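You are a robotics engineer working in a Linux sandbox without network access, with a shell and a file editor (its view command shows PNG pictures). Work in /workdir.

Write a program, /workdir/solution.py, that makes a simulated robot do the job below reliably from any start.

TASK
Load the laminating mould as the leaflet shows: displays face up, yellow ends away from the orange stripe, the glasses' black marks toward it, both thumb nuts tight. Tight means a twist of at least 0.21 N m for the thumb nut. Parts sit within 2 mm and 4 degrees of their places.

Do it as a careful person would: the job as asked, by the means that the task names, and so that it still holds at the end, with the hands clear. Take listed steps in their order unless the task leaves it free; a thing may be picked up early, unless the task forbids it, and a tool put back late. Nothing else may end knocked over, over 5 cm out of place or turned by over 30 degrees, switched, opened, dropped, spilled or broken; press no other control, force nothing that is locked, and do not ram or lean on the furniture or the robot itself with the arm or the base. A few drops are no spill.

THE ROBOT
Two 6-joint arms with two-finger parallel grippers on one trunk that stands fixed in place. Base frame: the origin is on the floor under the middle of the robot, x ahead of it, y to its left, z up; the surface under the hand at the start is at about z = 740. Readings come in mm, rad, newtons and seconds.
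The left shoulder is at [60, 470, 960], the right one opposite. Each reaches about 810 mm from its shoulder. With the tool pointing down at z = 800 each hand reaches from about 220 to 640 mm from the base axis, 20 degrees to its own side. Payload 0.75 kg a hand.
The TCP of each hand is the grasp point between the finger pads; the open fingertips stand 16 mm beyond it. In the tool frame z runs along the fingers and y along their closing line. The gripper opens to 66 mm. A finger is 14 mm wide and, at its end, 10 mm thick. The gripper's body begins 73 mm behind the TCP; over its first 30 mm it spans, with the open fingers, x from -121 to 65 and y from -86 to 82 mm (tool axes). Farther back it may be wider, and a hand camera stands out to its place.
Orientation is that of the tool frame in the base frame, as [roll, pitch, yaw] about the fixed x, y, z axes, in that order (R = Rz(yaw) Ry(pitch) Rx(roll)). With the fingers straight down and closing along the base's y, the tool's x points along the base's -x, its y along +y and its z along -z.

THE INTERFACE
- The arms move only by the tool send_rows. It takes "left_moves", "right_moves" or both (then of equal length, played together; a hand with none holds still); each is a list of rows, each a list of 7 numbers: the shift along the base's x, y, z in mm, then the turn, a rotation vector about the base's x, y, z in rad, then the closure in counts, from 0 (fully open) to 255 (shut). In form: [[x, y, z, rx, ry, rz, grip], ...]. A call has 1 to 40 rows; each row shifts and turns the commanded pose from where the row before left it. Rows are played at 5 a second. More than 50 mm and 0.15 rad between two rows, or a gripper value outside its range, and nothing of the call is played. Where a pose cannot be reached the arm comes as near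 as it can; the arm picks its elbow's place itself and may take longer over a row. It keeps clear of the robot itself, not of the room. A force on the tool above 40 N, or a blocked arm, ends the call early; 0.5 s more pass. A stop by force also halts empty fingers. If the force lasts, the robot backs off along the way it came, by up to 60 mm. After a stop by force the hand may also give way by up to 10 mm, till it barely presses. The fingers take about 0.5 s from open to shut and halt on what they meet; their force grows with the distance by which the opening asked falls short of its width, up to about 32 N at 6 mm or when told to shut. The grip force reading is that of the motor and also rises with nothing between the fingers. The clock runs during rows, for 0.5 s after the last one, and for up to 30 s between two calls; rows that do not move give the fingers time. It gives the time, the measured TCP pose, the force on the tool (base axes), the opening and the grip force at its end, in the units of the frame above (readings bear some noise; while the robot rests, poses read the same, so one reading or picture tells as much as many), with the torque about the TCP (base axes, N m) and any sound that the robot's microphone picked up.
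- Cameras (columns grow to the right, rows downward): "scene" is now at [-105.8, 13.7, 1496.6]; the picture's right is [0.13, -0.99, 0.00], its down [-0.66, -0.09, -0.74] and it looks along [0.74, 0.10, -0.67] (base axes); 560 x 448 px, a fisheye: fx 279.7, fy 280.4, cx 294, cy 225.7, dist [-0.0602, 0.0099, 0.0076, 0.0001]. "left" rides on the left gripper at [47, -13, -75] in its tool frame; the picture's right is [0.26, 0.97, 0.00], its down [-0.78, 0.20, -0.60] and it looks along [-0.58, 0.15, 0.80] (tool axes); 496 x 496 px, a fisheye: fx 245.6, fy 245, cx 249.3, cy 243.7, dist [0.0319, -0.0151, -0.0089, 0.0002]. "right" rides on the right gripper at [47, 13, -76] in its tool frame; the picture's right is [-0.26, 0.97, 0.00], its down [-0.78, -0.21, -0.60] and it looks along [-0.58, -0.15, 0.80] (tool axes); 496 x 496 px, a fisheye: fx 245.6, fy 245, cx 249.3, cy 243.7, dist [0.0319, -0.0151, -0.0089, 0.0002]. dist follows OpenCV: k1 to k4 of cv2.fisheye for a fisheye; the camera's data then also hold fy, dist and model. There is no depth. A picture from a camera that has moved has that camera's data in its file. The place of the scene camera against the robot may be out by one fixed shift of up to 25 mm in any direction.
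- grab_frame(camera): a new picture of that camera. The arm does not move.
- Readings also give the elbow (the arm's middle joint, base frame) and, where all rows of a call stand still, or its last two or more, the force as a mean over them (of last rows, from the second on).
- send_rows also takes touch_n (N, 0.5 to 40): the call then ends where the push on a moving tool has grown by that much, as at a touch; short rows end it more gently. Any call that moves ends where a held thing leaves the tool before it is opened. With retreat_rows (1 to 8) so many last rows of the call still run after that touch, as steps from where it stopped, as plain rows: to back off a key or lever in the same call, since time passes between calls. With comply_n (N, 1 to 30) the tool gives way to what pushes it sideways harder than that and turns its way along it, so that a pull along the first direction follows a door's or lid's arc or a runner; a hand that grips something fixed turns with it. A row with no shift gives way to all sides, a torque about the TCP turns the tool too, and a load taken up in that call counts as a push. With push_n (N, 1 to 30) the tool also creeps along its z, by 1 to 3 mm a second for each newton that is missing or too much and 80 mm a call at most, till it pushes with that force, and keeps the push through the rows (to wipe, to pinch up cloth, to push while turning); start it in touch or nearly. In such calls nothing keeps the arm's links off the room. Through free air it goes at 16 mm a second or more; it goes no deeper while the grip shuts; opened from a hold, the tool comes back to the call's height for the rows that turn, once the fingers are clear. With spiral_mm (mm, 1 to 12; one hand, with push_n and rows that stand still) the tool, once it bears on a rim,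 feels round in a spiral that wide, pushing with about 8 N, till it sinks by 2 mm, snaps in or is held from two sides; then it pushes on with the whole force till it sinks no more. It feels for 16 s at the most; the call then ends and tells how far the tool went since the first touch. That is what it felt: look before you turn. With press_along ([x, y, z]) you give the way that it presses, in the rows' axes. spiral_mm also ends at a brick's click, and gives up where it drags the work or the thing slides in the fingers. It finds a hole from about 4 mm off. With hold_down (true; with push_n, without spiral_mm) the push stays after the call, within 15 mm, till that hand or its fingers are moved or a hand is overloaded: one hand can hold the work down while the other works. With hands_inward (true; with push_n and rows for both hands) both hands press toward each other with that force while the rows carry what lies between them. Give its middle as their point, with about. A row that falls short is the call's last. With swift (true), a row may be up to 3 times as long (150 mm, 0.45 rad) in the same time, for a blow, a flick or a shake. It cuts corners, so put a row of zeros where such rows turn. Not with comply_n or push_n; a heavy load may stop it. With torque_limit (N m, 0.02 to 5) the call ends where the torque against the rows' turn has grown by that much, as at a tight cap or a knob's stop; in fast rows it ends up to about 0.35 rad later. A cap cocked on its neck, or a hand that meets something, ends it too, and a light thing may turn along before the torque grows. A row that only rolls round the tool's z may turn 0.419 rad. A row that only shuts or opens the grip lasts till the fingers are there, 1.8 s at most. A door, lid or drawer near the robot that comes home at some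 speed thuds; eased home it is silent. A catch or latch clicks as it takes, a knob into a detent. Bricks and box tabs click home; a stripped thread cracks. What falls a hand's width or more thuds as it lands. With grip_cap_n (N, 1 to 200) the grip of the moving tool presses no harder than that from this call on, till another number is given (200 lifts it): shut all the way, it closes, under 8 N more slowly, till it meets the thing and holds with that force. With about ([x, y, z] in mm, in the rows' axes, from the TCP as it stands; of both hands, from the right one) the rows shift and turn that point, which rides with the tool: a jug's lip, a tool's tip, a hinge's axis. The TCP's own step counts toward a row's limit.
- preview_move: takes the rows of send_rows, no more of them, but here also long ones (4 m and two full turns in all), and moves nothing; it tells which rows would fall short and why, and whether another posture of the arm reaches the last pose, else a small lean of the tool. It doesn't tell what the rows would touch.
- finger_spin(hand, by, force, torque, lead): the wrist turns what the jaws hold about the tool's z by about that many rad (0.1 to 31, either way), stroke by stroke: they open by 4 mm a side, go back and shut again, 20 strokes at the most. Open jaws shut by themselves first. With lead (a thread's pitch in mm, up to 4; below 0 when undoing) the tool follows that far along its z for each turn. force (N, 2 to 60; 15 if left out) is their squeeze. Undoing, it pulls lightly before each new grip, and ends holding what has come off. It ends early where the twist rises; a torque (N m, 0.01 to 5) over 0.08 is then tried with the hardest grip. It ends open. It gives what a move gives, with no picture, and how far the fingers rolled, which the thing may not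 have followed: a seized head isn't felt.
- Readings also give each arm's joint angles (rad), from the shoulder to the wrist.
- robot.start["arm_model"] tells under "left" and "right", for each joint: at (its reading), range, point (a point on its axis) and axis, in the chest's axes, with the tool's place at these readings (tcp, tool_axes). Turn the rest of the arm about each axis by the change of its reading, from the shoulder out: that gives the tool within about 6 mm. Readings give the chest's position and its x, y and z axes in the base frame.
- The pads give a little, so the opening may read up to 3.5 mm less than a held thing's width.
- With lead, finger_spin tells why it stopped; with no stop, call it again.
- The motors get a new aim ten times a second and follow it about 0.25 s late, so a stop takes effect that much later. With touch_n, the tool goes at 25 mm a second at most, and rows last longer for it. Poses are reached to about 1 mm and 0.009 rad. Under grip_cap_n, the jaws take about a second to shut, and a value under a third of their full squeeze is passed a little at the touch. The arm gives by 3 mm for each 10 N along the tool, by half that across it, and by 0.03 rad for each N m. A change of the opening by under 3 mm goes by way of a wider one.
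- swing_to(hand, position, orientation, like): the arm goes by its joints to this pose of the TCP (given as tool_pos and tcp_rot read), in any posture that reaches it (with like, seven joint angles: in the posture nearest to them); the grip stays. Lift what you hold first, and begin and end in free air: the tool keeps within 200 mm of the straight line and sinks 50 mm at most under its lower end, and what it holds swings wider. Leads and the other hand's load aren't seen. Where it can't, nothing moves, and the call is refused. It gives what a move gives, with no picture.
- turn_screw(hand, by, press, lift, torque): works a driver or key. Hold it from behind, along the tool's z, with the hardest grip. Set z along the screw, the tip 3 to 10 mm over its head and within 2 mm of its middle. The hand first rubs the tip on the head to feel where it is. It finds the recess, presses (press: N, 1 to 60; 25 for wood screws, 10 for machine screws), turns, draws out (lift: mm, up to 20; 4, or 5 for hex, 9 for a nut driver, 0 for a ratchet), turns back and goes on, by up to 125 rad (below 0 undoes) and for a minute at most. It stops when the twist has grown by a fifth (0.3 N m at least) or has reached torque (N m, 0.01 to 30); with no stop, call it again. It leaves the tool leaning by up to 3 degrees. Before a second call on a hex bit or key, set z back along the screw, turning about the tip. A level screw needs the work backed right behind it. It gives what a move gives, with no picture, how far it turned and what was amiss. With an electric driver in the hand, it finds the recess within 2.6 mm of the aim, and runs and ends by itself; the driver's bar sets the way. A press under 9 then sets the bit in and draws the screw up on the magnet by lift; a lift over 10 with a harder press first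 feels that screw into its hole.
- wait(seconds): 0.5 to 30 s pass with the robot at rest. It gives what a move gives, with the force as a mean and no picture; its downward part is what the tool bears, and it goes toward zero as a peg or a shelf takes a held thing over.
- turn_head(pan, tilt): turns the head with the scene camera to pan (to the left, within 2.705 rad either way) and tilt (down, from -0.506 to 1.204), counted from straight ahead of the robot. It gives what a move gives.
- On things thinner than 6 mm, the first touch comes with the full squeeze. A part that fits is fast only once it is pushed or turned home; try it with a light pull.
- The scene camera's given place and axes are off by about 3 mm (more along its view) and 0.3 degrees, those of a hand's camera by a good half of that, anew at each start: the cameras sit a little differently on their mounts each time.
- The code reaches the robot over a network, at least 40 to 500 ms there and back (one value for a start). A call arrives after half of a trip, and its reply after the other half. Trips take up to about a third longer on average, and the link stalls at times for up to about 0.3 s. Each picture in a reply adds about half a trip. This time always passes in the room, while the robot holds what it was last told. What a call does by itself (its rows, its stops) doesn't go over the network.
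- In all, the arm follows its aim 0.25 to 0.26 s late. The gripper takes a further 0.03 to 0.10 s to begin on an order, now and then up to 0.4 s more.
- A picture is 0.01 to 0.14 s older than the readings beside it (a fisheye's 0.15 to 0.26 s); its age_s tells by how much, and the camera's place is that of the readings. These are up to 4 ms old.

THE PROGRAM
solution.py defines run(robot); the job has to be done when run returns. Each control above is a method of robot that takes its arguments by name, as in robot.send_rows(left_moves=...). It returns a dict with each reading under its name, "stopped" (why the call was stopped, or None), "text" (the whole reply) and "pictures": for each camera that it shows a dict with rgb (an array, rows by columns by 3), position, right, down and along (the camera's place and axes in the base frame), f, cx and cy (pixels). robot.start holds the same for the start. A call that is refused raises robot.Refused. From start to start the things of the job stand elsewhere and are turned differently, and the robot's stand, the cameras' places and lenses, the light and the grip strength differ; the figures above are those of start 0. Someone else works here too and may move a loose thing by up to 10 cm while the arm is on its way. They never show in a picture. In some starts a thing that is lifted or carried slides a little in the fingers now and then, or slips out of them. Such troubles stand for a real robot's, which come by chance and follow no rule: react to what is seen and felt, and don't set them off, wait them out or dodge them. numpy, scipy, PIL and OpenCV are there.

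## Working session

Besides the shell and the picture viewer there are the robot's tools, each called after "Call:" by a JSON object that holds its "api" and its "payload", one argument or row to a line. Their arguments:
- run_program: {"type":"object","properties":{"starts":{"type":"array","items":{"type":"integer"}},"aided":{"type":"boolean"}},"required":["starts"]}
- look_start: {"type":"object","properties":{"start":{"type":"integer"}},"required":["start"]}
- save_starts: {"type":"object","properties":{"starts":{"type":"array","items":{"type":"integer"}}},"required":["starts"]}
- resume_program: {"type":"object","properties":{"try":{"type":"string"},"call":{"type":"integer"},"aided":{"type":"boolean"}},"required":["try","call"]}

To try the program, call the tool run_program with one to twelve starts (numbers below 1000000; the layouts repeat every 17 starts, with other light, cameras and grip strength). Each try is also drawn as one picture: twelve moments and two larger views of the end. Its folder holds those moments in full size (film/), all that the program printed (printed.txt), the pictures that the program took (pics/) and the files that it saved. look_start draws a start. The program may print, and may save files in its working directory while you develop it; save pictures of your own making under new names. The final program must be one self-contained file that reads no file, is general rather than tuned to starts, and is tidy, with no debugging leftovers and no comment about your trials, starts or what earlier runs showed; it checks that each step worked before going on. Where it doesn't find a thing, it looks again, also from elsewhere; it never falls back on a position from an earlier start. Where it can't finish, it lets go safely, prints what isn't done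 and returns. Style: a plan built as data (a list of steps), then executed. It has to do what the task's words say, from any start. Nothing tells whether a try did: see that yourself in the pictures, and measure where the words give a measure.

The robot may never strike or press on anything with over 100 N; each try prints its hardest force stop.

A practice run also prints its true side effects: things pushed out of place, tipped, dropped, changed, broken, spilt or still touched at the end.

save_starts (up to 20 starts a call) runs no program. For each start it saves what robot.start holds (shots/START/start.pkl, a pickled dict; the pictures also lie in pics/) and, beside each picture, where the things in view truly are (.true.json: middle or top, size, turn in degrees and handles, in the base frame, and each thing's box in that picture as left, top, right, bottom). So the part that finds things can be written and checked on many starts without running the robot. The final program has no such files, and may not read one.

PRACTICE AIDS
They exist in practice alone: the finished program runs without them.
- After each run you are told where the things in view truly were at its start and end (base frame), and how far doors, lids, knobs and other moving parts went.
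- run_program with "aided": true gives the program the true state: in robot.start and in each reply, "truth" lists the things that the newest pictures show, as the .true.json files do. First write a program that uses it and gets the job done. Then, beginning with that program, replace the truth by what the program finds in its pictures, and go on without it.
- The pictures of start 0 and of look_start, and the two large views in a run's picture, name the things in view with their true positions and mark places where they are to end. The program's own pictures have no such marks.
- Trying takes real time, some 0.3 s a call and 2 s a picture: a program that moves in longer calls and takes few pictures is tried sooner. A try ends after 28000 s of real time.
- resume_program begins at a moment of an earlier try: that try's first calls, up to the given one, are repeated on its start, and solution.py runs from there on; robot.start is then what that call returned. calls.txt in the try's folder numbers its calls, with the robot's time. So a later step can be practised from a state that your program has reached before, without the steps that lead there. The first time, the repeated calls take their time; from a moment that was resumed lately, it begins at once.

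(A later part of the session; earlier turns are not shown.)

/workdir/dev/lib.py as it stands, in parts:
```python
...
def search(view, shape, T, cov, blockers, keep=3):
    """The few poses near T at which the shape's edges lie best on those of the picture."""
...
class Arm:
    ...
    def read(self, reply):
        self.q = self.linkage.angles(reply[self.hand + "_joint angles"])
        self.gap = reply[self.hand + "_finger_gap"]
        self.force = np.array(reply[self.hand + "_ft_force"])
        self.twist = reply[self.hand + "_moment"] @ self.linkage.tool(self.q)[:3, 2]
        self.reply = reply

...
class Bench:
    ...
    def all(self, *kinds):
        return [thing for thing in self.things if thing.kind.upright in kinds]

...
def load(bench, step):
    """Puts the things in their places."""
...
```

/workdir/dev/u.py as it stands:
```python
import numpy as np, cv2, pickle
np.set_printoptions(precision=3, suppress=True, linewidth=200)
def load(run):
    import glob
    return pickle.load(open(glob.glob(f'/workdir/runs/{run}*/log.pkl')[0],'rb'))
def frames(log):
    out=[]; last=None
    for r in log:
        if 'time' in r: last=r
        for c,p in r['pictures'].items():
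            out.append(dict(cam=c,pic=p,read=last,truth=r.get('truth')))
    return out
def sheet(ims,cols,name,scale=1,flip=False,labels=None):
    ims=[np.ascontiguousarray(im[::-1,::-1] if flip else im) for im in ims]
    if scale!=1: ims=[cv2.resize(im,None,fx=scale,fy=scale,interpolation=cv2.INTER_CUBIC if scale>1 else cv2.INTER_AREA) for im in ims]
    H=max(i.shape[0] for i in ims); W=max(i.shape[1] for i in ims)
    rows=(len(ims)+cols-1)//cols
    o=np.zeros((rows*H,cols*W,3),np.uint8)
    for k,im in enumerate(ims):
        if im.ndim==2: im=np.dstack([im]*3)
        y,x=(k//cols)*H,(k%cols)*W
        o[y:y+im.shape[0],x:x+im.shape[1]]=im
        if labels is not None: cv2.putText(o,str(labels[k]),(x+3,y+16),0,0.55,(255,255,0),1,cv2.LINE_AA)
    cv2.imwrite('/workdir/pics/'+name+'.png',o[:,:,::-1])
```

Call:
{"api": "run_program", "payload": {
  "starts": [138,139,140,141,142,143]
}}

```text
start 138: the program ran to its end; ended at 1480 s after 562 calls; force stops 0; side effects: none; picture: runs/040_start138/film.png
truly, at the start (base frame, mm): laminating mould middle [364.0, 21.0, 766.0], turned -93.0 degrees; end guide middle [422.0, -205.0, 751.0], turned -1.0 degrees; end guide middle [317.0, -197.0, 751.0], turned 159.0 degrees; end guide middle [563.0, -282.0, 751.0], turned 143.0 degrees; end guide middle [392.0, -288.0, 751.0], turned -147.0 degrees; silicone pad middle [526.0, 388.0, 753.0], turned 87.0 degrees; silicone pad middle [648.0, 302.0, 749.0], turned 153.0 degrees; bare display middle [525.0, 31.0, 752.0], turned 165.0 degrees; bare display middle [615.0, 4.0, 752.0], turned -36.0 degrees; cover glass middle [545.0, 285.0, 752.0], turned -77.0 degrees; cover glass middle [590.0, -83.0, 752.0], turned 88.0 degrees;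 press plate middle [328.0, 329.0, 759.0], turned -92.0 degrees; thumb nut middle [481.0, -153.0, 748.0], turned 51.0 degrees; thumb nut middle [621.0, -151.0, 748.0], turned 45.0 degrees; sheet rest middle [563.0, 150.0, 745.0], turned -90.0 degrees; battery cell middle [345.0, -405.0, 743.0], turned -84.0 degrees
truly, at the end (base frame, mm): laminating mould middle [362.0, 22.0, 766.0], turned -93.0 degrees; end guide middle [424.0, -29.0, 765.0], turned -93.0 degrees; end guide middle [297.0, -24.0, 765.0], turned 88.0 degrees; end guide middle [428.0, 67.0, 765.0], turned -93.0 degrees; end guide middle [301.0, 73.0, 765.0], turned 88.0 degrees; press plate middle [363.0, 21.0, 790.0], turned 87.0 degrees; thumb nut middle [358.0, -82.0, 789.0], turned 75.0 degrees; thumb nut middle [367.0, 126.0, 789.0], turned 115.0 degrees; battery cell middle [345.0, -470.0, 743.0], turned -90.0 degrees; earpiece middle [425.0, -470.0, 743.0], turned -96.0 degrees; battery cell middle [345.0, -405.0, 743.0], turned -84.0 degrees; main board middle [435.0, -405.0, 743.0], turned -90.0 degrees; wide camera middle [505.0, -415.0, 744.0], turned -90.0 degrees; parts rest middle [585.0, -600.0, 745.0], turned -90.0 degrees; zoom camera middle [505.0, -365.0, 744.0], turned -90.0 degrees

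start 139: the program ran to its end; ended at 1683 s after 606 calls; force stops 0; side effects: none; picture: runs/040_start139/film.png
truly, at the start (base frame, mm): laminating mould middle [357.0, 159.0, 766.0], turned -85.0 degrees; end guide middle [335.0, -58.0, 751.0], turned 91.0 degrees; end guide middle [353.0, -213.0, 751.0], turned 153.0 degrees; end guide middle [503.0, -117.0, 751.0], turned 151.0 degrees; end guide middle [658.0, -86.0, 751.0], turned -125.0 degrees; silicone pad middle [555.0, 492.0, 750.0], turned 63.0 degrees; silicone pad middle [633.0, 364.0, 750.0], turned -112.0 degrees; bare display middle [557.0, 87.0, 754.0], turned -77.0 degrees; bare display middle [623.0, 244.0, 750.0], turned 121.0 degrees; cover glass middle [618.0, 196.0, 752.0], turned 171.0 degrees; cover glass middle [563.0, 108.0, 752.0], turned -26.0 degrees; press plate middle [375.0, 438.0, 759.0], turned -75.0 degrees; thumb nut middle [489.0, -213.0, 748.0], turned -97.0 degrees; thumb nut middle [435.0, -46.0, 748.0], turned -46.0 degrees; sheet rest middle [557.0, 234.0, 745.0], turned -90.0 degrees; battery cell middle [345.0, -305.0, 743.0], turned -84.0 degrees
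truly, at the end (base frame, mm): laminating mould middle [355.0, 159.0, 766.0], turned -85.0 degrees; end guide middle [287.0, 201.0, 765.0], turned 95.0 degrees; end guide middle [296.0, 105.0, 765.0], turned 95.0 degrees; end guide middle [414.0, 213.0, 765.0], turned -85.0 degrees; end guide middle [422.0, 117.0, 765.0], turned -85.0 degrees; press plate middle [355.0, 160.0, 791.0], turned -85.0 degrees; thumb nut middle [345.0, 263.0, 789.0], turned -116.0 degrees; thumb nut middle [365.0, 56.0, 789.0], turned -27.0 degrees; battery cell middle [345.0, -370.0, 743.0], turned -90.0 degrees; earpiece middle [425.0, -370.0, 743.0], turned -96.0 degrees; battery cell middle [345.0, -305.0, 743.0], turned -84.0 degrees; front camera middle [505.0, -370.0, 743.0], turned -90.0 degrees; parts rest middle [585.0, -500.0, 745.0], turned -90.0 degrees; main board middle [435.0, -305.0, 743.0], turned -90.0 degrees

start 140: the program ran to its end; ended at 1856 s after 646 calls; force stops 0; side effects: none; picture: runs/040_start140/film.png
truly, at the start (base frame, mm): laminating mould middle [364.0, 34.0, 766.0], turned -86.0 degrees; end guide middle [326.0, -245.0, 751.0], turned 162.0 degrees; end guide middle [443.0, -170.0, 751.0], turned 74.0 degrees; end guide middle [405.0, -305.0, 751.0], turned 179.0 degrees; end guide middle [520.0, -191.0, 751.0], turned 100.0 degrees; silicone pad middle [513.0, 130.0, 753.0], turned 6.0 degrees; silicone pad middle [640.0, 290.0, 749.0], turned 23.0 degrees; bare display middle [565.0, 238.0, 752.0], turned 64.0 degrees; bare display middle [593.0, 58.0, 752.0], turned 143.0 degrees; cover glass middle [616.0, 268.0, 756.0], turned 44.0 degrees; cover glass middle [585.0, -21.0, 753.0], turned 65.0 degrees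; press plate middle [341.0, 336.0, 759.0], turned -94.0 degrees; thumb nut middle [629.0, -263.0, 748.0], turned 134.0 degrees; thumb nut middle [609.0, -153.0, 748.0], turned -178.0 degrees; sheet rest middle [555.0, 173.0, 745.0], turned -93.0 degrees
truly, at the end (base frame, mm): laminating mould middle [364.0, 34.0, 766.0], turned -86.0 degrees; end guide middle [424.0, 86.0, 765.0], turned -87.0 degrees; end guide middle [297.0, 78.0, 765.0], turned 94.0 degrees; end guide middle [304.0, -18.0, 765.0], turned 94.0 degrees; end guide middle [430.0, -10.0, 765.0], turned -86.0 degrees; press plate middle [364.0, 34.0, 790.0], turned -86.0 degrees; thumb nut middle [370.0, -70.0, 789.0], turned -69.0 degrees; thumb nut middle [357.0, 138.0, 789.0], turned -73.0 degrees; battery cell middle [345.0, -470.0, 743.0], turned -90.0 degrees; earpiece middle [425.0, -470.0, 743.0], turned -96.0 degrees; battery cell middle [345.0, -405.0, 743.0], turned -84.0 degrees; main board middle [435.0, -405.0, 743.0], turned -90.0 degrees; wide camera middle [505.0, -415.0, 744.0], turned -90.0 degrees; parts rest middle [585.0, -600.0, 745.0], turned -90.0 degrees; zoom camera middle [505.0, -365.0, 744.0], turned -90.0 degrees

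start 141: the program ran to its end; ended at 1871 s after 668 calls; force stops 0; side effects: none; picture: runs/040_start141/film.png
truly, at the start (base frame, mm): laminating mould middle [374.0, -105.0, 766.0], turned -99.0 degrees; end guide middle [332.0, -345.0, 751.0], turned -169.0 degrees; end guide middle [322.0, -416.0, 751.0], turned -3.0 degrees; end guide middle [464.0, -419.0, 751.0], turned 93.0 degrees; end guide middle [492.0, -323.0, 751.0], turned 149.0 degrees; silicone pad middle [595.0, 247.0, 752.0], turned -83.0 degrees; silicone pad middle [605.0, 161.0, 752.0], turned -95.0 degrees; bare display middle [605.0, -216.0, 752.0], turned 79.0 degrees; bare display middle [562.0, -97.0, 754.0], turned -179.0 degrees; cover glass middle [625.0, -156.0, 755.0], turned 35.0 degrees; cover glass middle [627.0, -115.0, 752.0], turned 55.0 degrees; press plate middle [423.0, 167.0, 759.0], turned -94.0 degrees; thumb nut middle [316.0, -285.0, 748.0], turned 136.0 degrees; thumb nut middle [619.0, -320.0, 748.0], turned -135.0 degrees; zoom camera middle [505.0, -465.0, 744.0], turned -90.0 degrees; main board middle [435.0, -505.0, 743.0], turned -90.0 degrees
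truly, at the end (base frame, mm): laminating mould middle [371.0, -106.0, 766.0], turned -99.0 degrees; end guide middle [302.0, -143.0, 765.0], turned 81.0 degrees; end guide middle [317.0, -48.0, 765.0], turned 81.0 degrees; end guide middle [427.0, -164.0, 765.0], turned -99.0 degrees; bare display middle [364.0, -153.0, 769.0], turned -100.0 degrees; cover glass middle [364.0, -153.0, 770.0], turned -99.0 degrees; press plate middle [371.0, -107.0, 790.0], turned -100.0 degrees; thumb nut middle [355.0, -208.0, 789.0], turned -37.0 degrees; thumb nut middle [388.0, -3.0, 789.0], turned 5.0 degrees; battery cell middle [345.0, -570.0, 743.0], turned -90.0 degrees; battery cell middle [345.0, -505.0, 743.0], turned -84.0 degrees; main board middle [435.0, -505.0, 743.0], turned -90.0 degrees; copper shield lid middle [585.0, -642.0, 753.0], turned -90.0 degrees; parts rest middle [585.0, -700.0, 745.0], turned -90.0 degrees

start 142: the program ran to its end; ended at 1759 s after 570 calls; force stops 0; side effects: none; picture: runs/040_start142/film.png
truly, at the start (base frame, mm): laminating mould middle [361.0, -8.0, 766.0], turned -90.0 degrees; end guide middle [298.0, -225.0, 751.0], turned -55.0 degrees; end guide middle [396.0, -185.0, 751.0], turned 171.0 degrees; end guide middle [415.0, -303.0, 751.0], turned -118.0 degrees; end guide middle [307.0, -341.0, 751.0], turned -43.0 degrees; silicone pad middle [621.0, 365.0, 750.0], turned 119.0 degrees; silicone pad middle [591.0, 70.0, 753.0], turned 60.0 degrees; bare display middle [663.0, 138.0, 741.0], turned -164.0 degrees; bare display middle [574.0, -8.0, 752.0], turned -139.0 degrees; cover glass middle [555.0, 157.0, 752.0], turned -86.0 degrees; cover glass middle [652.0, -72.0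, 743.0], turned 9.0 degrees; press plate middle [409.0, 281.0, 759.0], turned -88.0 degrees; thumb nut middle [541.0, -365.0, 748.0], turned -166.0 degrees; thumb nut middle [524.0, -238.0, 748.0], turned 104.0 degrees; zoom camera middle [505.0, -415.0, 744.0], turned -90.0 degrees; main board middle [435.0, -455.0, 743.0], turned -90.0 degrees
truly, at the end (base frame, mm): laminating mould middle [361.0, -8.0, 766.0], turned -89.0 degrees; end guide middle [298.0, -56.0, 765.0], turned 91.0 degrees; end guide middle [424.0, 41.0, 765.0], turned -90.0 degrees; end guide middle [425.0, -55.0, 765.0], turned -89.0 degrees; end guide middle [297.0, 40.0, 765.0], turned 90.0 degrees; press plate middle [360.0, -8.0, 790.0], turned 90.0 degrees; thumb nut middle [362.0, -112.0, 789.0], turned -54.0 degrees; thumb nut middle [360.0, 96.0, 789.0], turned 50.0 degrees; battery cell middle [345.0, -520.0, 743.0], turned -90.0 degrees; battery cell middle [345.0, -455.0, 743.0], turned -84.0 degrees; earpiece middle [425.0, -520.0, 743.0], turned -96.0 degrees; main board middle [435.0, -455.0, 743.0], turned -90.0 degrees; wide camera middle [505.0, -465.0, 744.0], turned -90.0 degrees; zoom camera middle [505.0, -415.0, 744.0], turned -90.0 degrees; parts rest middle [585.0, -650.0, 745.0], turned -90.0 degrees

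start 143: the program ran to its end; ended at 2069 s after 693 calls; force stops 0; side effects: none; picture: runs/040_start143/film.png
truly, at the start (base frame, mm): laminating mould middle [390.0, 7.0, 766.0], turned -91.0 degrees; end guide middle [293.0, -204.0, 751.0], turned -85.0 degrees; end guide middle [702.0, -166.0, 751.0], turned -172.0 degrees; end guide middle [474.0, -275.0, 751.0], turned 1.0 degrees; end guide middle [368.0, -305.0, 751.0], turned 111.0 degrees; silicone pad middle [568.0, 398.0, 749.0], turned 124.0 degrees; silicone pad middle [592.0, 298.0, 753.0], turned -169.0 degrees; bare display middle [667.0, 109.0, 741.0], turned 179.0 degrees; bare display middle [564.0, 9.0, 754.0], turned -21.0 degrees; cover glass middle [547.0, 283.0, 754.0], turned -134.0 degrees; cover glass middle [544.0, -39.0, 752.0], turned 0.0 degrees; press plate middle [342.0, 270.0, 759.0], turned -84.0 degrees; thumb nut middle [590.0, -235.0, 748.0], turned -46.0 degrees; thumb nut middle [528.0, -223.0, 748.0], turned -90.0 degrees; sheet rest middle [552.0, 127.0, 745.0], turned -90.0 degrees; battery cell middle [345.0, -405.0, 743.0], turned -84.0 degrees
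truly, at the end (base frame, mm): laminating mould middle [389.0, 7.0, 766.0], turned -90.0 degrees; end guide middle [326.0, -41.0, 765.0], turned 90.0 degrees; end guide middle [452.0, 55.0, 765.0], turned -90.0 degrees; end guide middle [453.0, -41.0, 765.0], turned -90.0 degrees; end guide middle [325.0, 55.0, 765.0], turned 90.0 degrees; press plate middle [389.0, 7.0, 791.0], turned 90.0 degrees; thumb nut middle [389.0, 111.0, 790.0], turned 115.0 degrees; thumb nut middle [389.0, -97.0, 789.0], turned -63.0 degrees; battery cell middle [345.0, -470.0, 743.0], turned -90.0 degrees; earpiece middle [425.0, -470.0, 743.0], turned -96.0 degrees; battery cell middle [345.0, -405.0, 743.0], turned -84.0 degrees; main board middle [435.0, -405.0, 743.0], turned -90.0 degrees; wide camera middle [505.0, -415.0, 744.0], turned -90.0 degrees; parts rest middle [585.0, -600.0, 745.0], turned -90.0 degrees; zoom camera middle [505.0, -365.0, 744.0], turned -90.0 degrees
```

```bash
cd /workdir; uptime; for r in runs/040_*; do echo "$r: printed: $(cat $r/printed.txt | head -3 | tr '\n' '|') first $(stat -c %y $r/solution.py | cut -c12-19) last $(stat -c %y $r/film.png | cut -c12-19) pics $(ls -tr --time-style=full-iso -l $r/pics | awk 'NR==2{print substr($7,1,8)} END{print substr($7,1,8)}' | tr '\n' ' ')"; done; for r in runs/035_*; do echo -n "$(stat -c %y $r/film.png | cut -c12-16) "; done; cmp solution.py cache/final_040.py && echo same; ps aux --sort=-%cpu | head -4 | cut -c1-150
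```

```text
 04:49:13 up 12:29,  0 users,  load average: 0.04, 0.05, 0.23
runs/040_start138: printed:  first 03:36:31 last 00:00:00 pics 00:00:00 00:00:00 
runs/040_start139: printed:  first 03:37:21 last 00:00:00 pics 00:00:00 00:00:00 
runs/040_start140: printed:  first 03:36:22 last 00:00:00 pics 00:00:00 00:00:00 
runs/040_start141: printed:  first 03:36:34 last 00:00:00 pics 00:00:00 00:00:00 
runs/040_start142: printed:  first 03:36:30 last 00:00:00 pics 00:00:00 00:00:00 
runs/040_start143: printed:  first 03:37:26 last 00:00:00 pics 00:00:00 00:00:00 
00:00 00:00 00:00 00:00 00:00 00:00 00:00 00:00 00:00 00:00 00:00 00:00 same
USER       PID %CPU %MEM    VSZ   RSS TTY      STAT START   TIME COMMAND
agent     8349  4.4  0.0   5616  2892 ?        S    04:49   0:00 bash /dev/fd/3
root         1  1.0  0.3  68488 13508 ?        S<Ll Dec21   7:31 /process_api --firecracker-init --addr 0.0.0.0:2024 --max-ws-buffer-size 32768 --bloc
```

View /workdir/runs/040_start141/film.png

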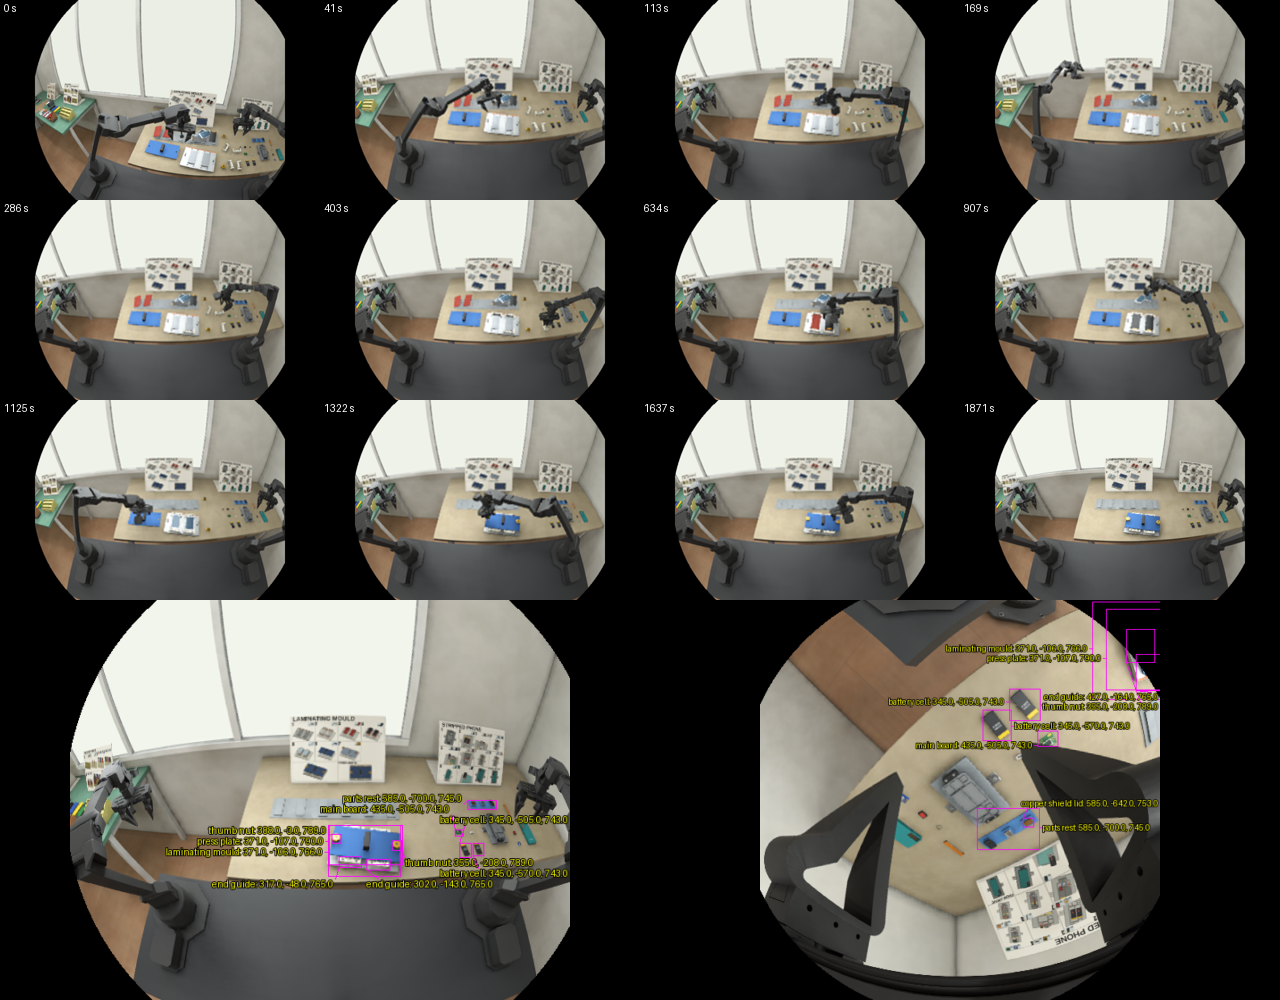

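```bash
cd /workdir/dev; cat v3.py; sed -n 400,404p ../runs/040_start141/calls.txt | cut -c1-200; ls ../runs/040_start141/pics | wc -l; ls ../runs/040_start141/pics | sed -n 100,106p; ls ../runs/040_start141/film; cat slips.py | head -20
```

```text
"""v3.py run n,n,..|lo-hi [step]: saved pictures of an unaided run"""
from ba import *
import sys,glob
fs=sorted(glob.glob(f'../runs/{sys.argv[1].replace("_","_start")}/pics/*.png'),key=lambda f:int(f.split('/')[-1].split('_')[0])); num=lambda f:int(f.split('/')[-1].split('_')[0])
sel=[]
for x in sys.argv[2].split(','):
    lo,hi=map(int,x.split('-')) if '-' in x else (int(x),int(x))
    sel+=[f for f in fs if lo<=num(f)<=hi]
sel=sel[::int(sys.argv[3]) if len(sys.argv)>3 else 1]
print([num(f) for f in sel])
ims=[cv2.resize(cv2.imread(f)[40:440,48:448,::-1],(470,470),interpolation=cv2.INTER_CUBIC) for f in sel]
sheet(ims,min(4,len(ims)),'a',labels=[str(num(f)) for f in sel])
400 1136.6 s grab_frame
401 1148.2 s send_rows
402 1156.9 s send_rows
403 1159.7 s send_rows
404 1159.9 s grab_frame
358
158_right.png
162_right.json
162_right.png
166_right.json
166_right.png
169_right.json
169_right.png
00_0s.png
01_41s.png
02_113s.png
03_169s.png
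04_286s.png
05_403s.png
06_634s.png
07_907s.png
08_1125s.png
09_1322s.png
10_1637s.png
11_1871s.png
"""slips.py runs: things that left the hand or were moved, with their true pose afterwards"""
import pickle,glob,sys,re,numpy as np
for d in sorted(sum([glob.glob(f'../runs/{r}_start*') for r in sys.argv[1].split(',')],[])):
    try: L=pickle.load(open(d+'/log.pkl','rb'))
    except Exception: continue
    mv=''; out=[]
    N=open(d+'/notes.txt').read().split('\n')
    for k,l in enumerate(N):
        if ' MOVE ' in l: mv=l.split('MOVE ')[1]
        if 'TROUBLE' in l and 'not where' in l:
            c=int(l[1:l.index(']')]); name=l.split(' is not')[0].split()[-1]
            nxt=next((x.split('MOVE ')[1] for x in N[k:] if ' MOVE ' in x and x.split('MOVE ')[1][:3]==name[:3]),'')
            tr=[t for e in L[c:c+25] for t in (e[2].get('truth') or []) if t['name'].split()[-1]==name]
            p=np.array(re.findall(r'-?\d+',nxt)[:2],float) if nxt else None
            t=min(tr[::-1],key=lambda t:np.hypot(*(t['centre'][:2]-p))) if tr and nxt else None
            out.append('[%d]%s%s'%(c,mv.split()[0],'->(%d,%d,%d)t%d'%(*t['centre'][:2],t['centre'][2]-740,t['tilt']) if t else '->?'))
    print(d[-11:].replace('_start','_'),' '.join(out)[:330])
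```

```bash
cd /workdir/dev; export OMP_NUM_THREADS=1; cat > t94.py <<'E'
from ba import *
import sys,glob
num=lambda f:int(f.split('/')[-1].split('_')[0])
ims=[];labels=[]
for run in sys.argv[1].split(','):
    fs=sorted([f for f in glob.glob(f'../runs/040_start{run}/pics/*.png') if 'scene' not in f],key=num)
    blue=[]
    for f in fs:
        im=cv2.imread(f)[150:400,130:370].astype(int); blue.append(((im[...,0]-im[...,2]>55)&(im[...,0]>im[...,1]+25)).mean())
    blue=np.array(blue); n=len(fs)
    k=next(i for i in range(int(.4*n),n-3) if (blue[i:i+3]>0.3).all())
    print(run,n,num(fs[k]),[(num(fs[i]),round(blue[i],2)) for i in range(k-4,k+1)])
    j=k-1
    while blue[j]>0.1: j-=1
    for i in (j-1,j):
        ims.append(cv2.resize(cv2.imread(fs[i])[70:430,68:428,::-1],(470,470),interpolation=cv2.INTER_CUBIC)); labels.append(f'{run}:{num(fs[i])}')
sheet(ims,4,'a',labels=labels)
E
python t94.py 138,139,140,141,142,143
```

```text
Traceback (most recent call last):
  File "/workdir/dev/t94.py", line 11, in <module>
    k=next(i for i in range(int(.4*n),n-3) if (blue[i:i+3]>0.3).all())
StopIteration
```

```bash
cd /workdir/dev; export OMP_NUM_THREADS=1; sed -i 's/(im\[...,0\]-im\[...,2\]>55)&(im\[...,0\]>im\[...,1\]+25)/(im[...,0]>1.45*im[...,2]+10)\&(im[...,0]>1.15*im[...,1])/; s/(blue\[i:i+3\]>0.3).all()/(blue[i:i+3]>0.2).all()/; s/while blue\[j\]>0.1/while blue[j]>0.07/' t94.py; python t94.py 138,139,140,141,142,143
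```

```text
Traceback (most recent call last):
  File "/workdir/dev/t94.py", line 11, in <module>
    k=next(i for i in range(int(.4*n),n-3) if (blue[i:i+3]>0.2).all())
StopIteration
```

```bash
cd /workdir/dev; export OMP_NUM_THREADS=1; cat > t95.py <<'E'
from ba import *
import glob
num=lambda f:int(f.split('/')[-1].split('_')[0])
for run in range(138,144):
    fs=sorted([f for f in glob.glob(f'../runs/040_start{run}/pics/*.png') if 'scene' not in f],key=num)
    s=''
    for f in fs:
        im=cv2.imread(f)[150:400,130:370].astype(int); b=((im[...,0]>1.45*im[...,2]+10)&(im[...,0]>1.15*im[...,1])).mean(); s+=str(min(int(b*20),9))
    print(run,len(fs),num(fs[-1]),s)
E
python t95.py
```

```text
138 148 615 0001000100000000000000451000032000000000000000000000000000000000000000000000000000000000000000000000004533333400033300023155322222223333333333333822
139 174 661 102000000000000000000215002301000000000000000000000112000000002110000000000000000100000112210000245000020023000454445202000120000010003350002330000030005566666666333333337833
140 174 704 000000000000000000000100241120000000000000000000000000100000000001000000100000010000000000000011000000000000000000000001200056444500000000055560003253544453333333333333333732
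141 177 724 301102000200020000000130000221000000000000000000001000002311021210000110001110000000000020000111110000000001210012000121231120000784447564444451000333000333316666666333333463762
142 157 626 1020000000000000000006200230420000000000010000001000000000000030000000000000000011100000002000000011000000000000563333440002330003434622233333333333333333532
143 186 752 001001200000000000000603212001000000100000000000000000010000000000000000000000002110000000000000000000000000000000000000000000000000000000100001554445100333000104532556333333333333338333
```

```bash
cd /workdir/dev; export OMP_NUM_THREADS=1; cat > t94.py <<'E'
from ba import *
import sys,glob,re
num=lambda f:int(f.split('/')[-1].split('_')[0])
ims=[];labels=[]
for run in range(138,144):
    fs=sorted([f for f in glob.glob(f'../runs/040_start{run}/pics/*.png') if 'scene' not in f],key=num)
    s=''
    for f in fs:
        im=cv2.imread(f)[150:400,130:370].astype(int); b=((im[...,0]>1.45*im[...,2]+10)&(im[...,0]>1.15*im[...,1])).mean(); s+=str(min(int(b*20),9))
    k=re.compile('[3-9]{5}').search(s,80).start()
    for i in (k-3,k-1):
        ims.append(cv2.resize(cv2.imread(fs[i])[40:440,48:448,::-1],(470,470),interpolation=cv2.INTER_CUBIC)); labels.append(f'{run}:{num(fs[i])}')
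sheet(ims,4,'a',labels=labels); print(labels)
E
python t94.py
```

```text
['138:333', '138:340', '139:360', '139:368', '140:410', '140:417', '141:431', '141:438', '142:372', '142:379', '143:487', '143:492']
```

View /workdir/pics/a.png

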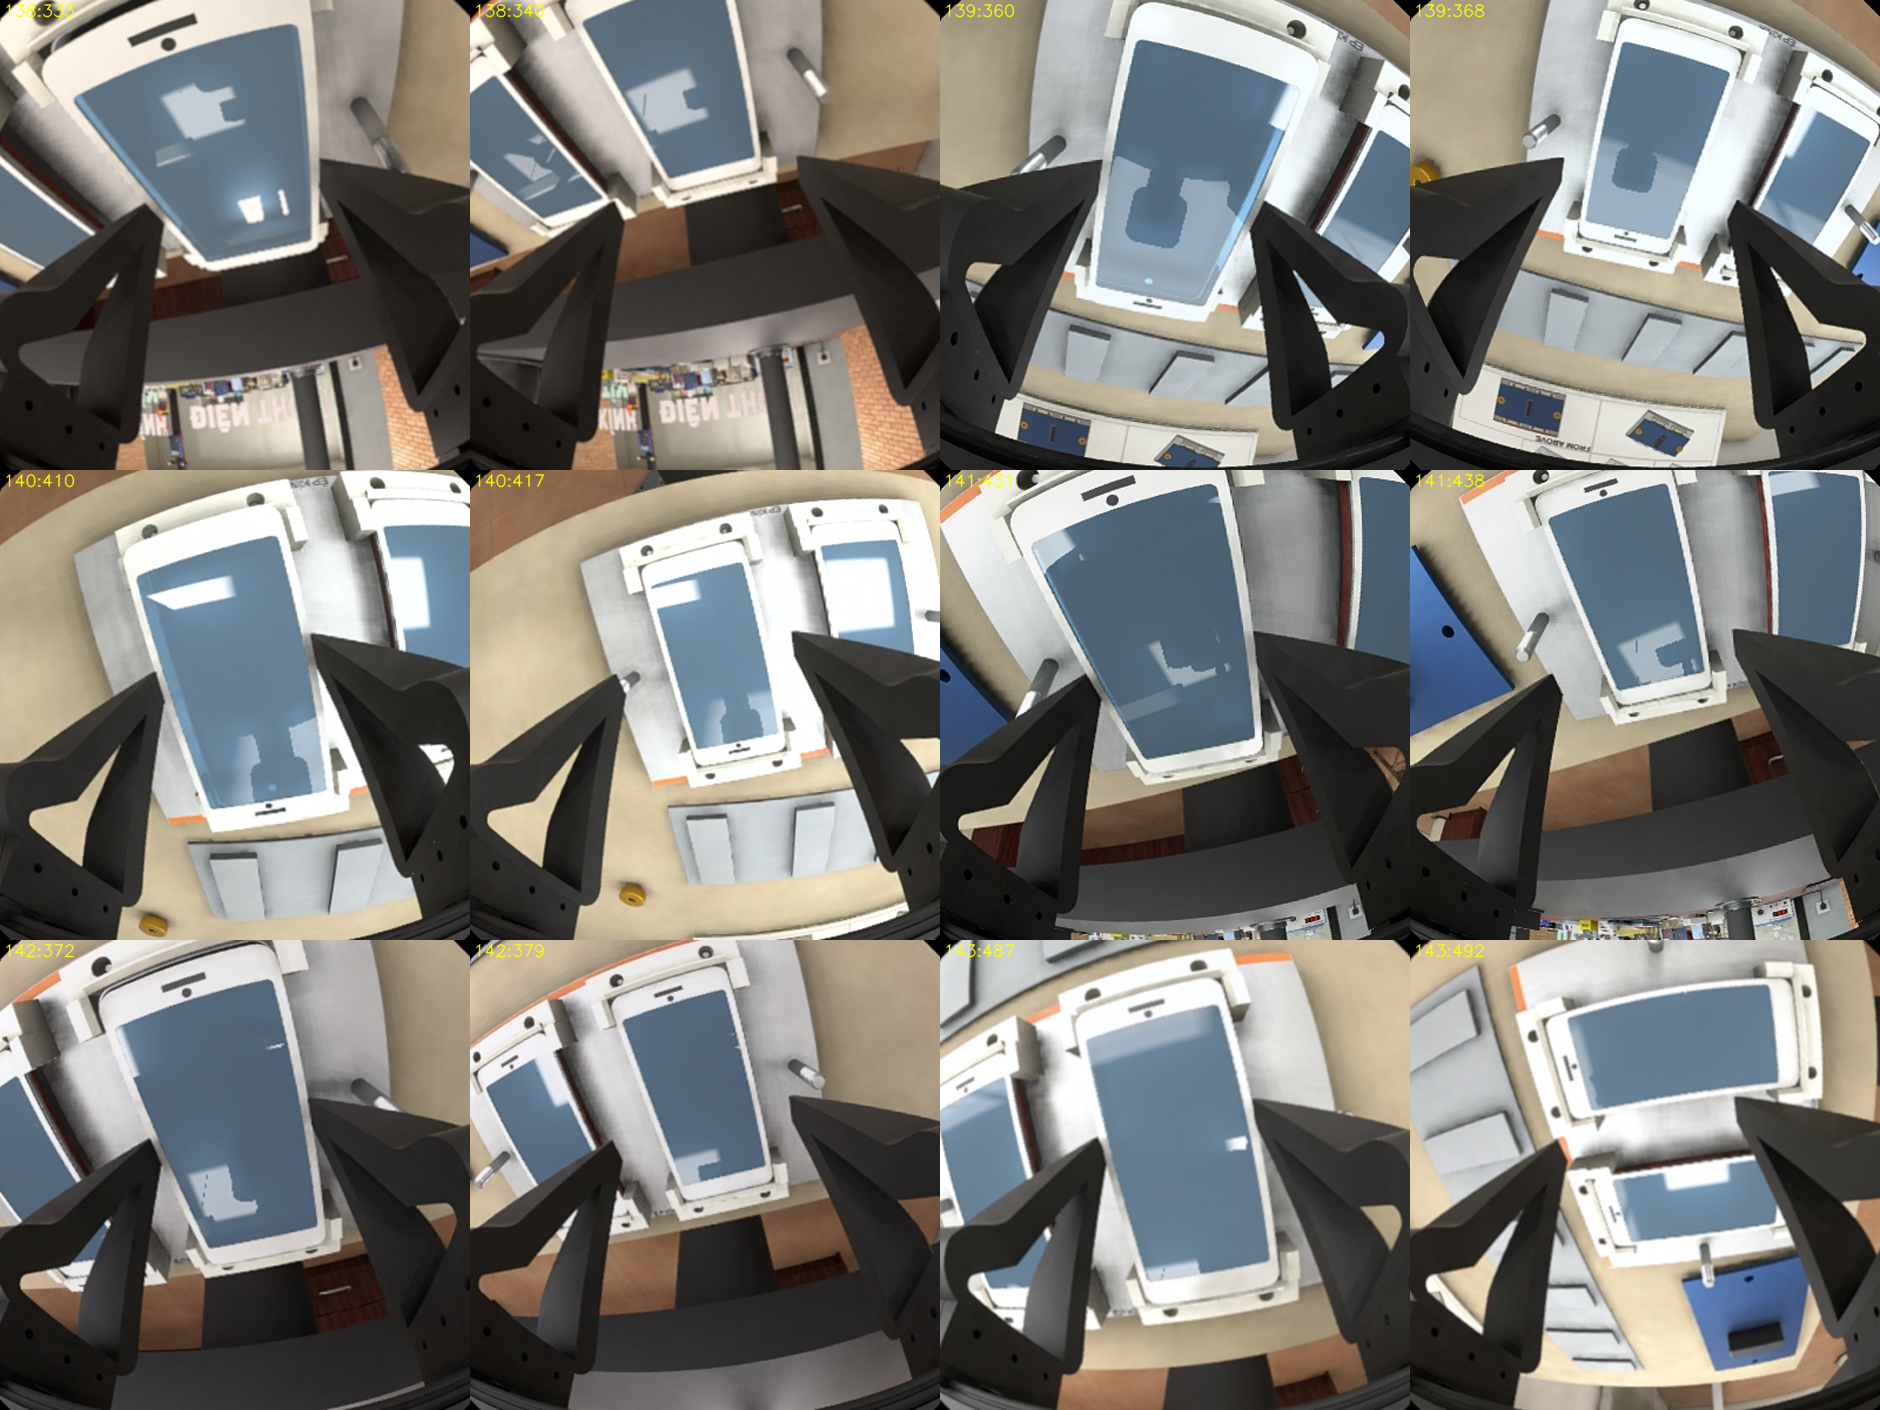

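```bash
cd /workdir/dev; export OMP_NUM_THREADS=1; grep -n "def survey" -A22 ../src/*.py | cut -d- -f3- | cut -c1-150; cat > t96.py <<'E'
import glob,json,numpy as np
num=lambda f:int(f.split('/')[-1].split('_')[0])
for run in ['035_start%d'%k for k in (125,127,128)]+['040_start%d'%k for k in range(138,144)]:
    fs=sorted([f for f in glob.glob(f'../runs/{run}/pics/*.json') if 'scene' not in f],key=num)
    z=[json.load(open(f))['position'][2] for f in fs]
    # runs of three or more pictures from high up: a search
    out=[];i=0
    while i<len(fs):
        j=i
        while j<len(fs) and z[j]>925 and (j==i or num(fs[j])-num(fs[j-1])<=3): j+=1
        if j-i>=3 and num(fs[i])>70: out.append(f'{num(fs[i])}-{num(fs[j-1])}')
        i=max(j,i+1)
    print(run,out)
E
python t96.py
```

```text
../src/60_bench.py:163:    def survey(self, low, high):
        """Takes pictures with the hands' cameras, till they show each place between two corners twice."""
        cells = lattice(np.arange(low[0], high[0], 25), np.arange(low[1], high[1], 25), (TABLE + 10,))
        cells = cells[Ground(self.all(BOARD)).height(cells, 12) <= TABLE]
        wanting, views = np.full(len(cells), 2.0), []
        for arm in sorted(self.arms, key=lambda a: -norm(a.q - a.parked)):
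            side = cells[:, 1] * np.sign(arm.linkage.shoulder[1]) > -30
            if not side.any():
                continue
            q = self.outlooks(arm, cells[side], 220, 330)
            shown, steep, distance = self.prospects(arm, q, cells)
            worth = shown * np.clip((steep - 0.6) / 0.2, 0, 1) * np.clip((420 - distance) / 120, 0, 1)
            chosen = []
            while len(chosen) < 9:
                gain = np.minimum(worth, wanting)[:, side].sum(1)
                if gain.max() < 6:
                    break
                chosen.append(q[gain.argmax()])
                wanting = np.maximum(wanting - worth[gain.argmax()], 0)
                worth[norm(q - chosen[-1]) < 0.4] = 0
            while chosen:
                self.travel(arm, chosen.pop(np.argmin([norm(goal - arm.q) for goal in chosen])))
                views.append(arm.picture())
035_start125 []
035_start127 ['472-481']
035_start128 ['243-250']
040_start138 []
040_start139 ['405-413']
040_start140 ['309-322']
040_start141 ['299-306']
040_start142 ['82-86']
040_start143 ['372-377']
```

```bash
cd /workdir/dev; export OMP_NUM_THREADS=1; cat > t97.py <<'E'
from ba import *
import glob
num=lambda f:int(f.split('/')[-1].split('_')[0])
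ims=[];labels=[]
for run,at in (('035_start127',472),('035_start128',243),('040_start139',405),('040_start140',309),('040_start141',299),('040_start142',82),('040_start143',372)):
    fs=sorted([f for f in glob.glob(f'../runs/{run}/pics/*.png') if 'scene' not in f],key=num)
    k=[num(f) for f in fs].index(at)
    for i in range(k-4,k+3):
        ims.append(cv2.resize(cv2.imread(fs[i])[30:450,38:458,::-1],(270,270),interpolation=cv2.INTER_AREA)); labels.append(f'{run[-3:]}:{num(fs[i])}')
sheet(ims,7,'a',labels=labels)
E
python t97.py
```

```text
(no output)
```

View /workdir/pics/a.png

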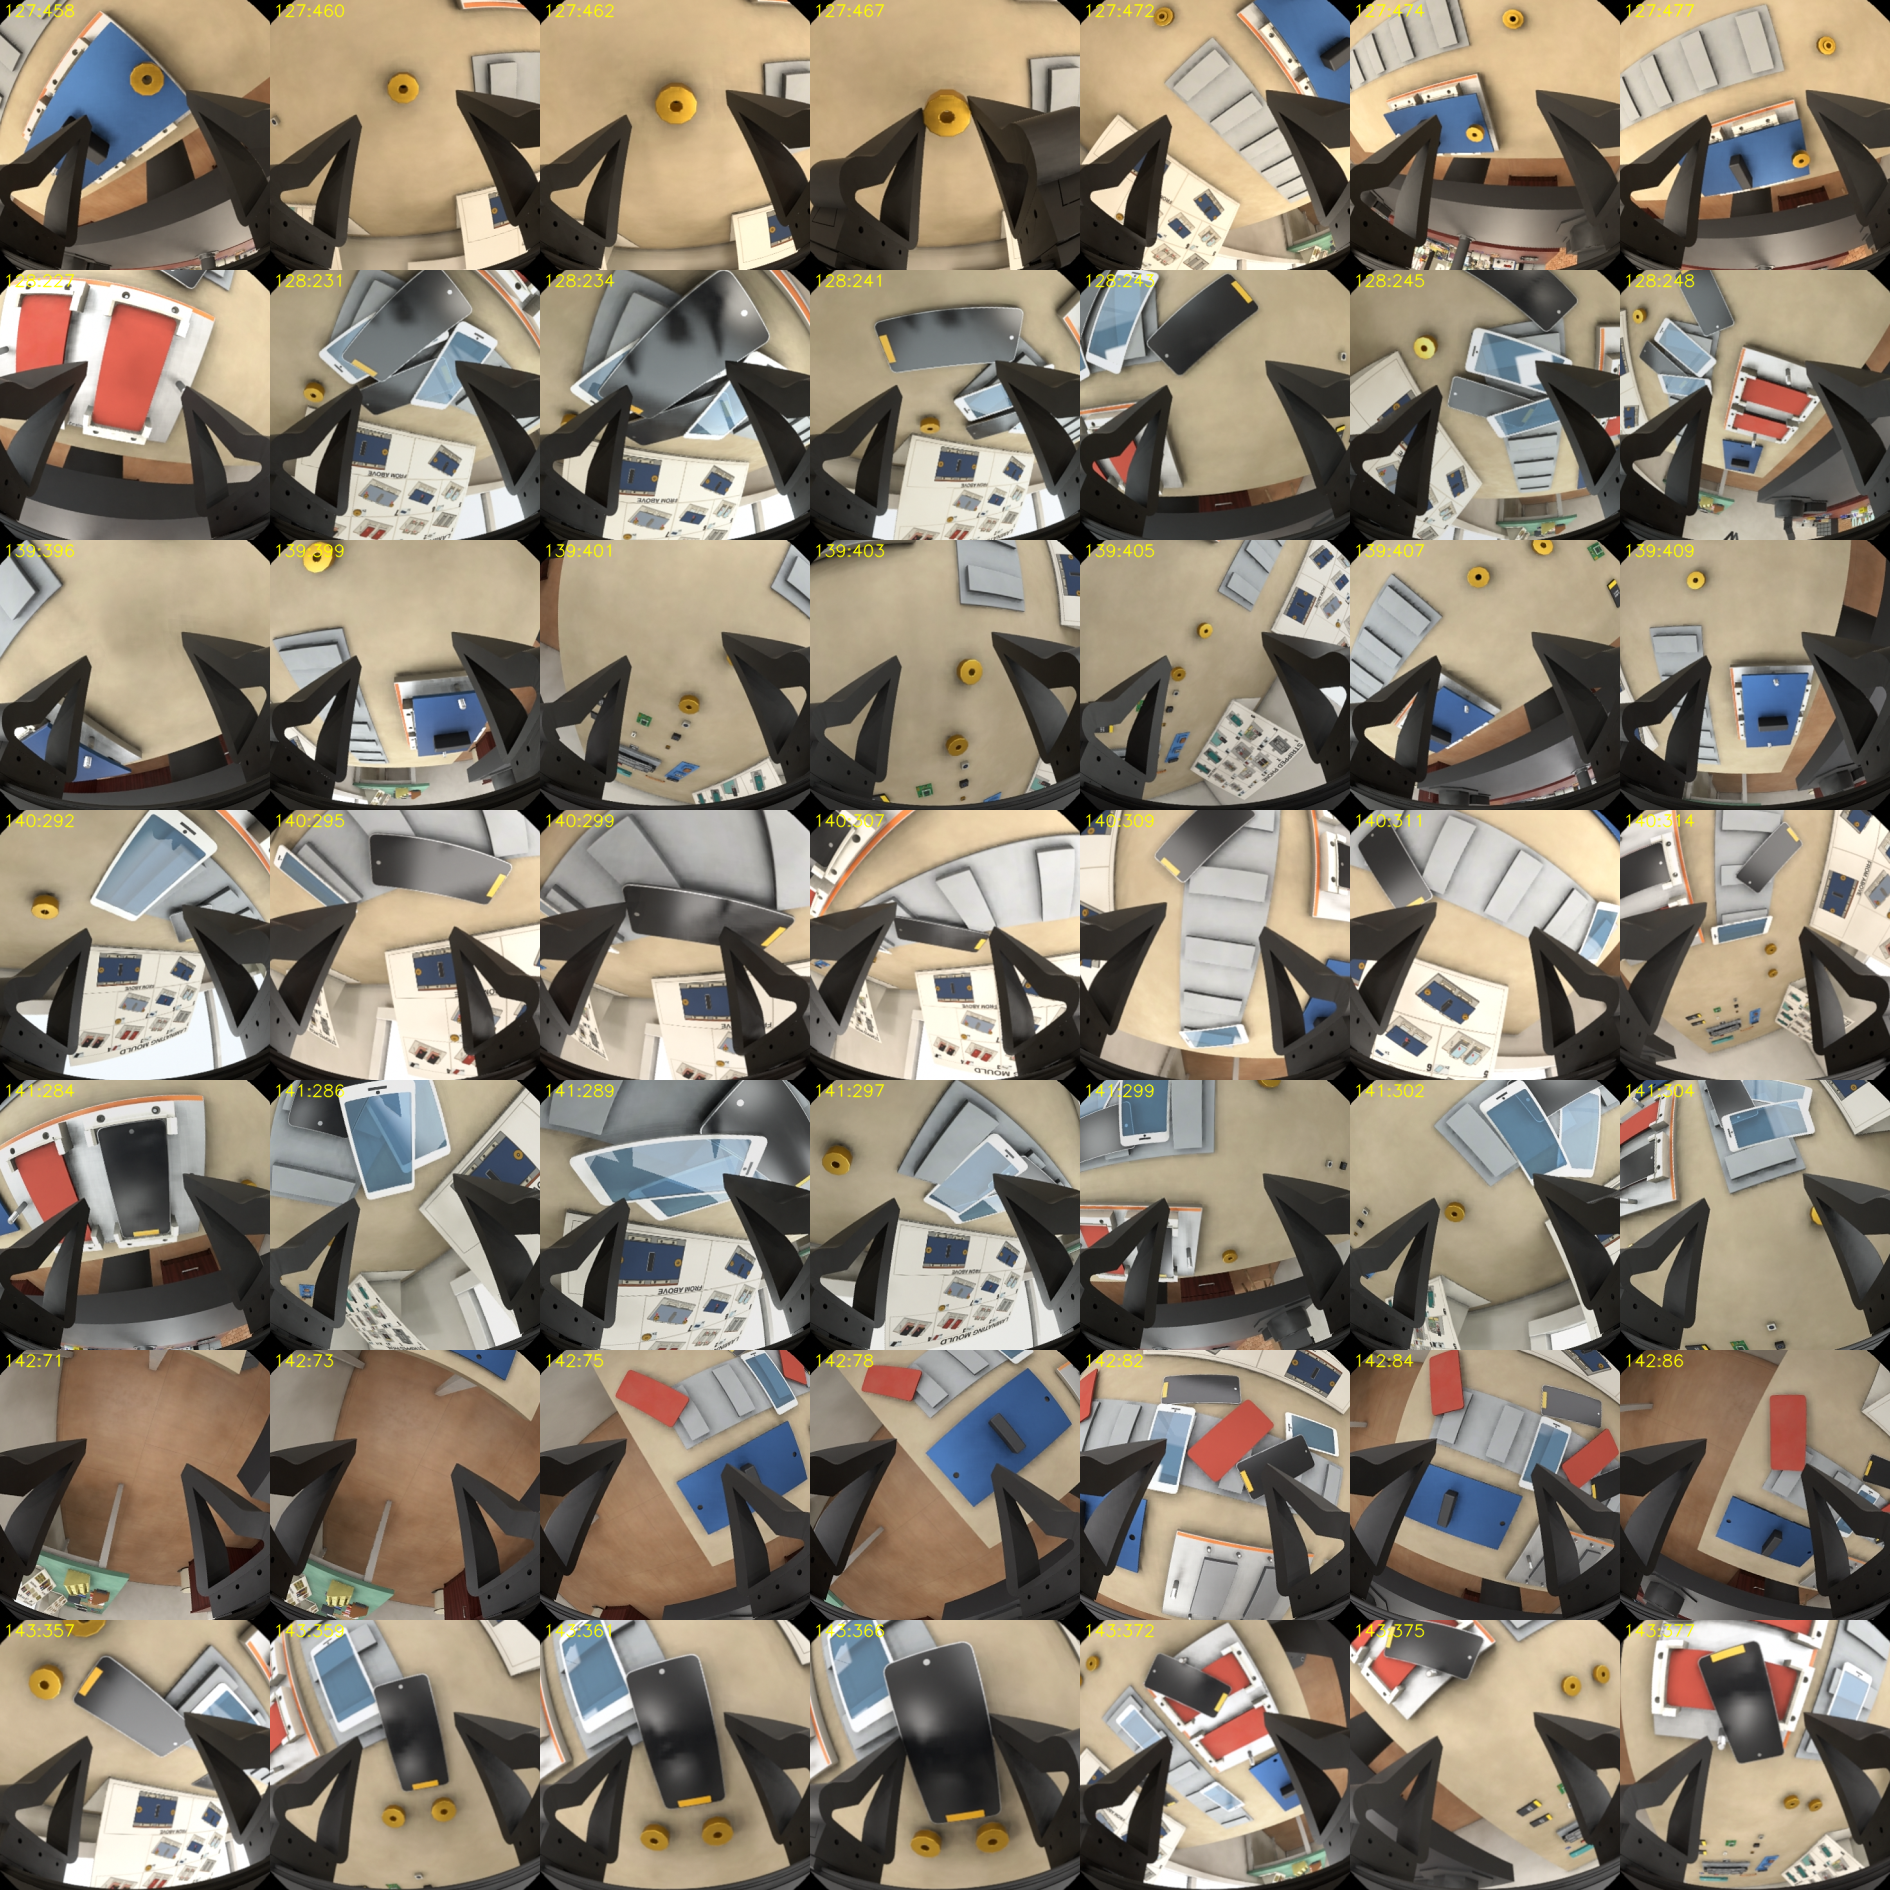

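```bash
cd /workdir/dev; export OMP_NUM_THREADS=1; cat > t98.py <<'E'
from ba import *
import glob,json
num=lambda f:int(f.split('/')[-1].split('_')[0])
M={138:(363,21),139:(356,159),140:(364,34),141:(372,-106),142:(361,-8),143:(389,7)}
ims=[];labels=[]
for run,m in M.items():
    fs=sorted([f for f in glob.glob(f'../runs/040_start{run}/pics/*.png') if 'scene' not in f],key=num)
    J=[json.load(open(f[:-3]+'json')) for f in fs]
    def over(j):
        p,a=np.array(j['position']),np.array(j['along']); at=p+a*(770-p[2])/a[2]; return np.hypot(*(at[:2]-m))<110 and p[2]<930
    O=[over(j) for j in J]+[False]
    def dark(f):
        im=cv2.imread(f)[110:250,205:295].astype(int); return ((im.max(2)<135)&(im.max(2)-im.min(2)<28)).mean()>0.55
    sel=[i for i in range(40,len(fs)) if O[i] and not O[i+1] and dark(fs[i])]
    print(run,[num(fs[i]) for i in sel])
    for i in sel[-2:]:
        ims.append(cv2.resize(cv2.imread(fs[i])[0:420,38:458,::-1],(400,400),interpolation=cv2.INTER_AREA)); labels.append(f'{run}:{num(fs[i])}')
sheet(ims,4,'a',labels=labels)
E
python t98.py
```

```text
138 [255, 320, 366]
139 [281, 321, 386]
140 [276, 353, 433]
141 [184, 284, 350, 456, 486]
142 [153, 255, 263, 296, 401]
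143 [401, 447, 513]
```

```bash
cd /workdir/dev; export OMP_NUM_THREADS=1; python - <<'E'
s=open('t98.py').read()
s=s.replace("for i in sel[-2:]:","last={138:340,139:368,140:417,141:438,142:379,143:492}[run]\n    for i in [i for i in sel if num(fs[i])<last][-2:]:")
open('t98.py','w').write(s)
E
python t98.py >/dev/null
```

```text
(no output)
```

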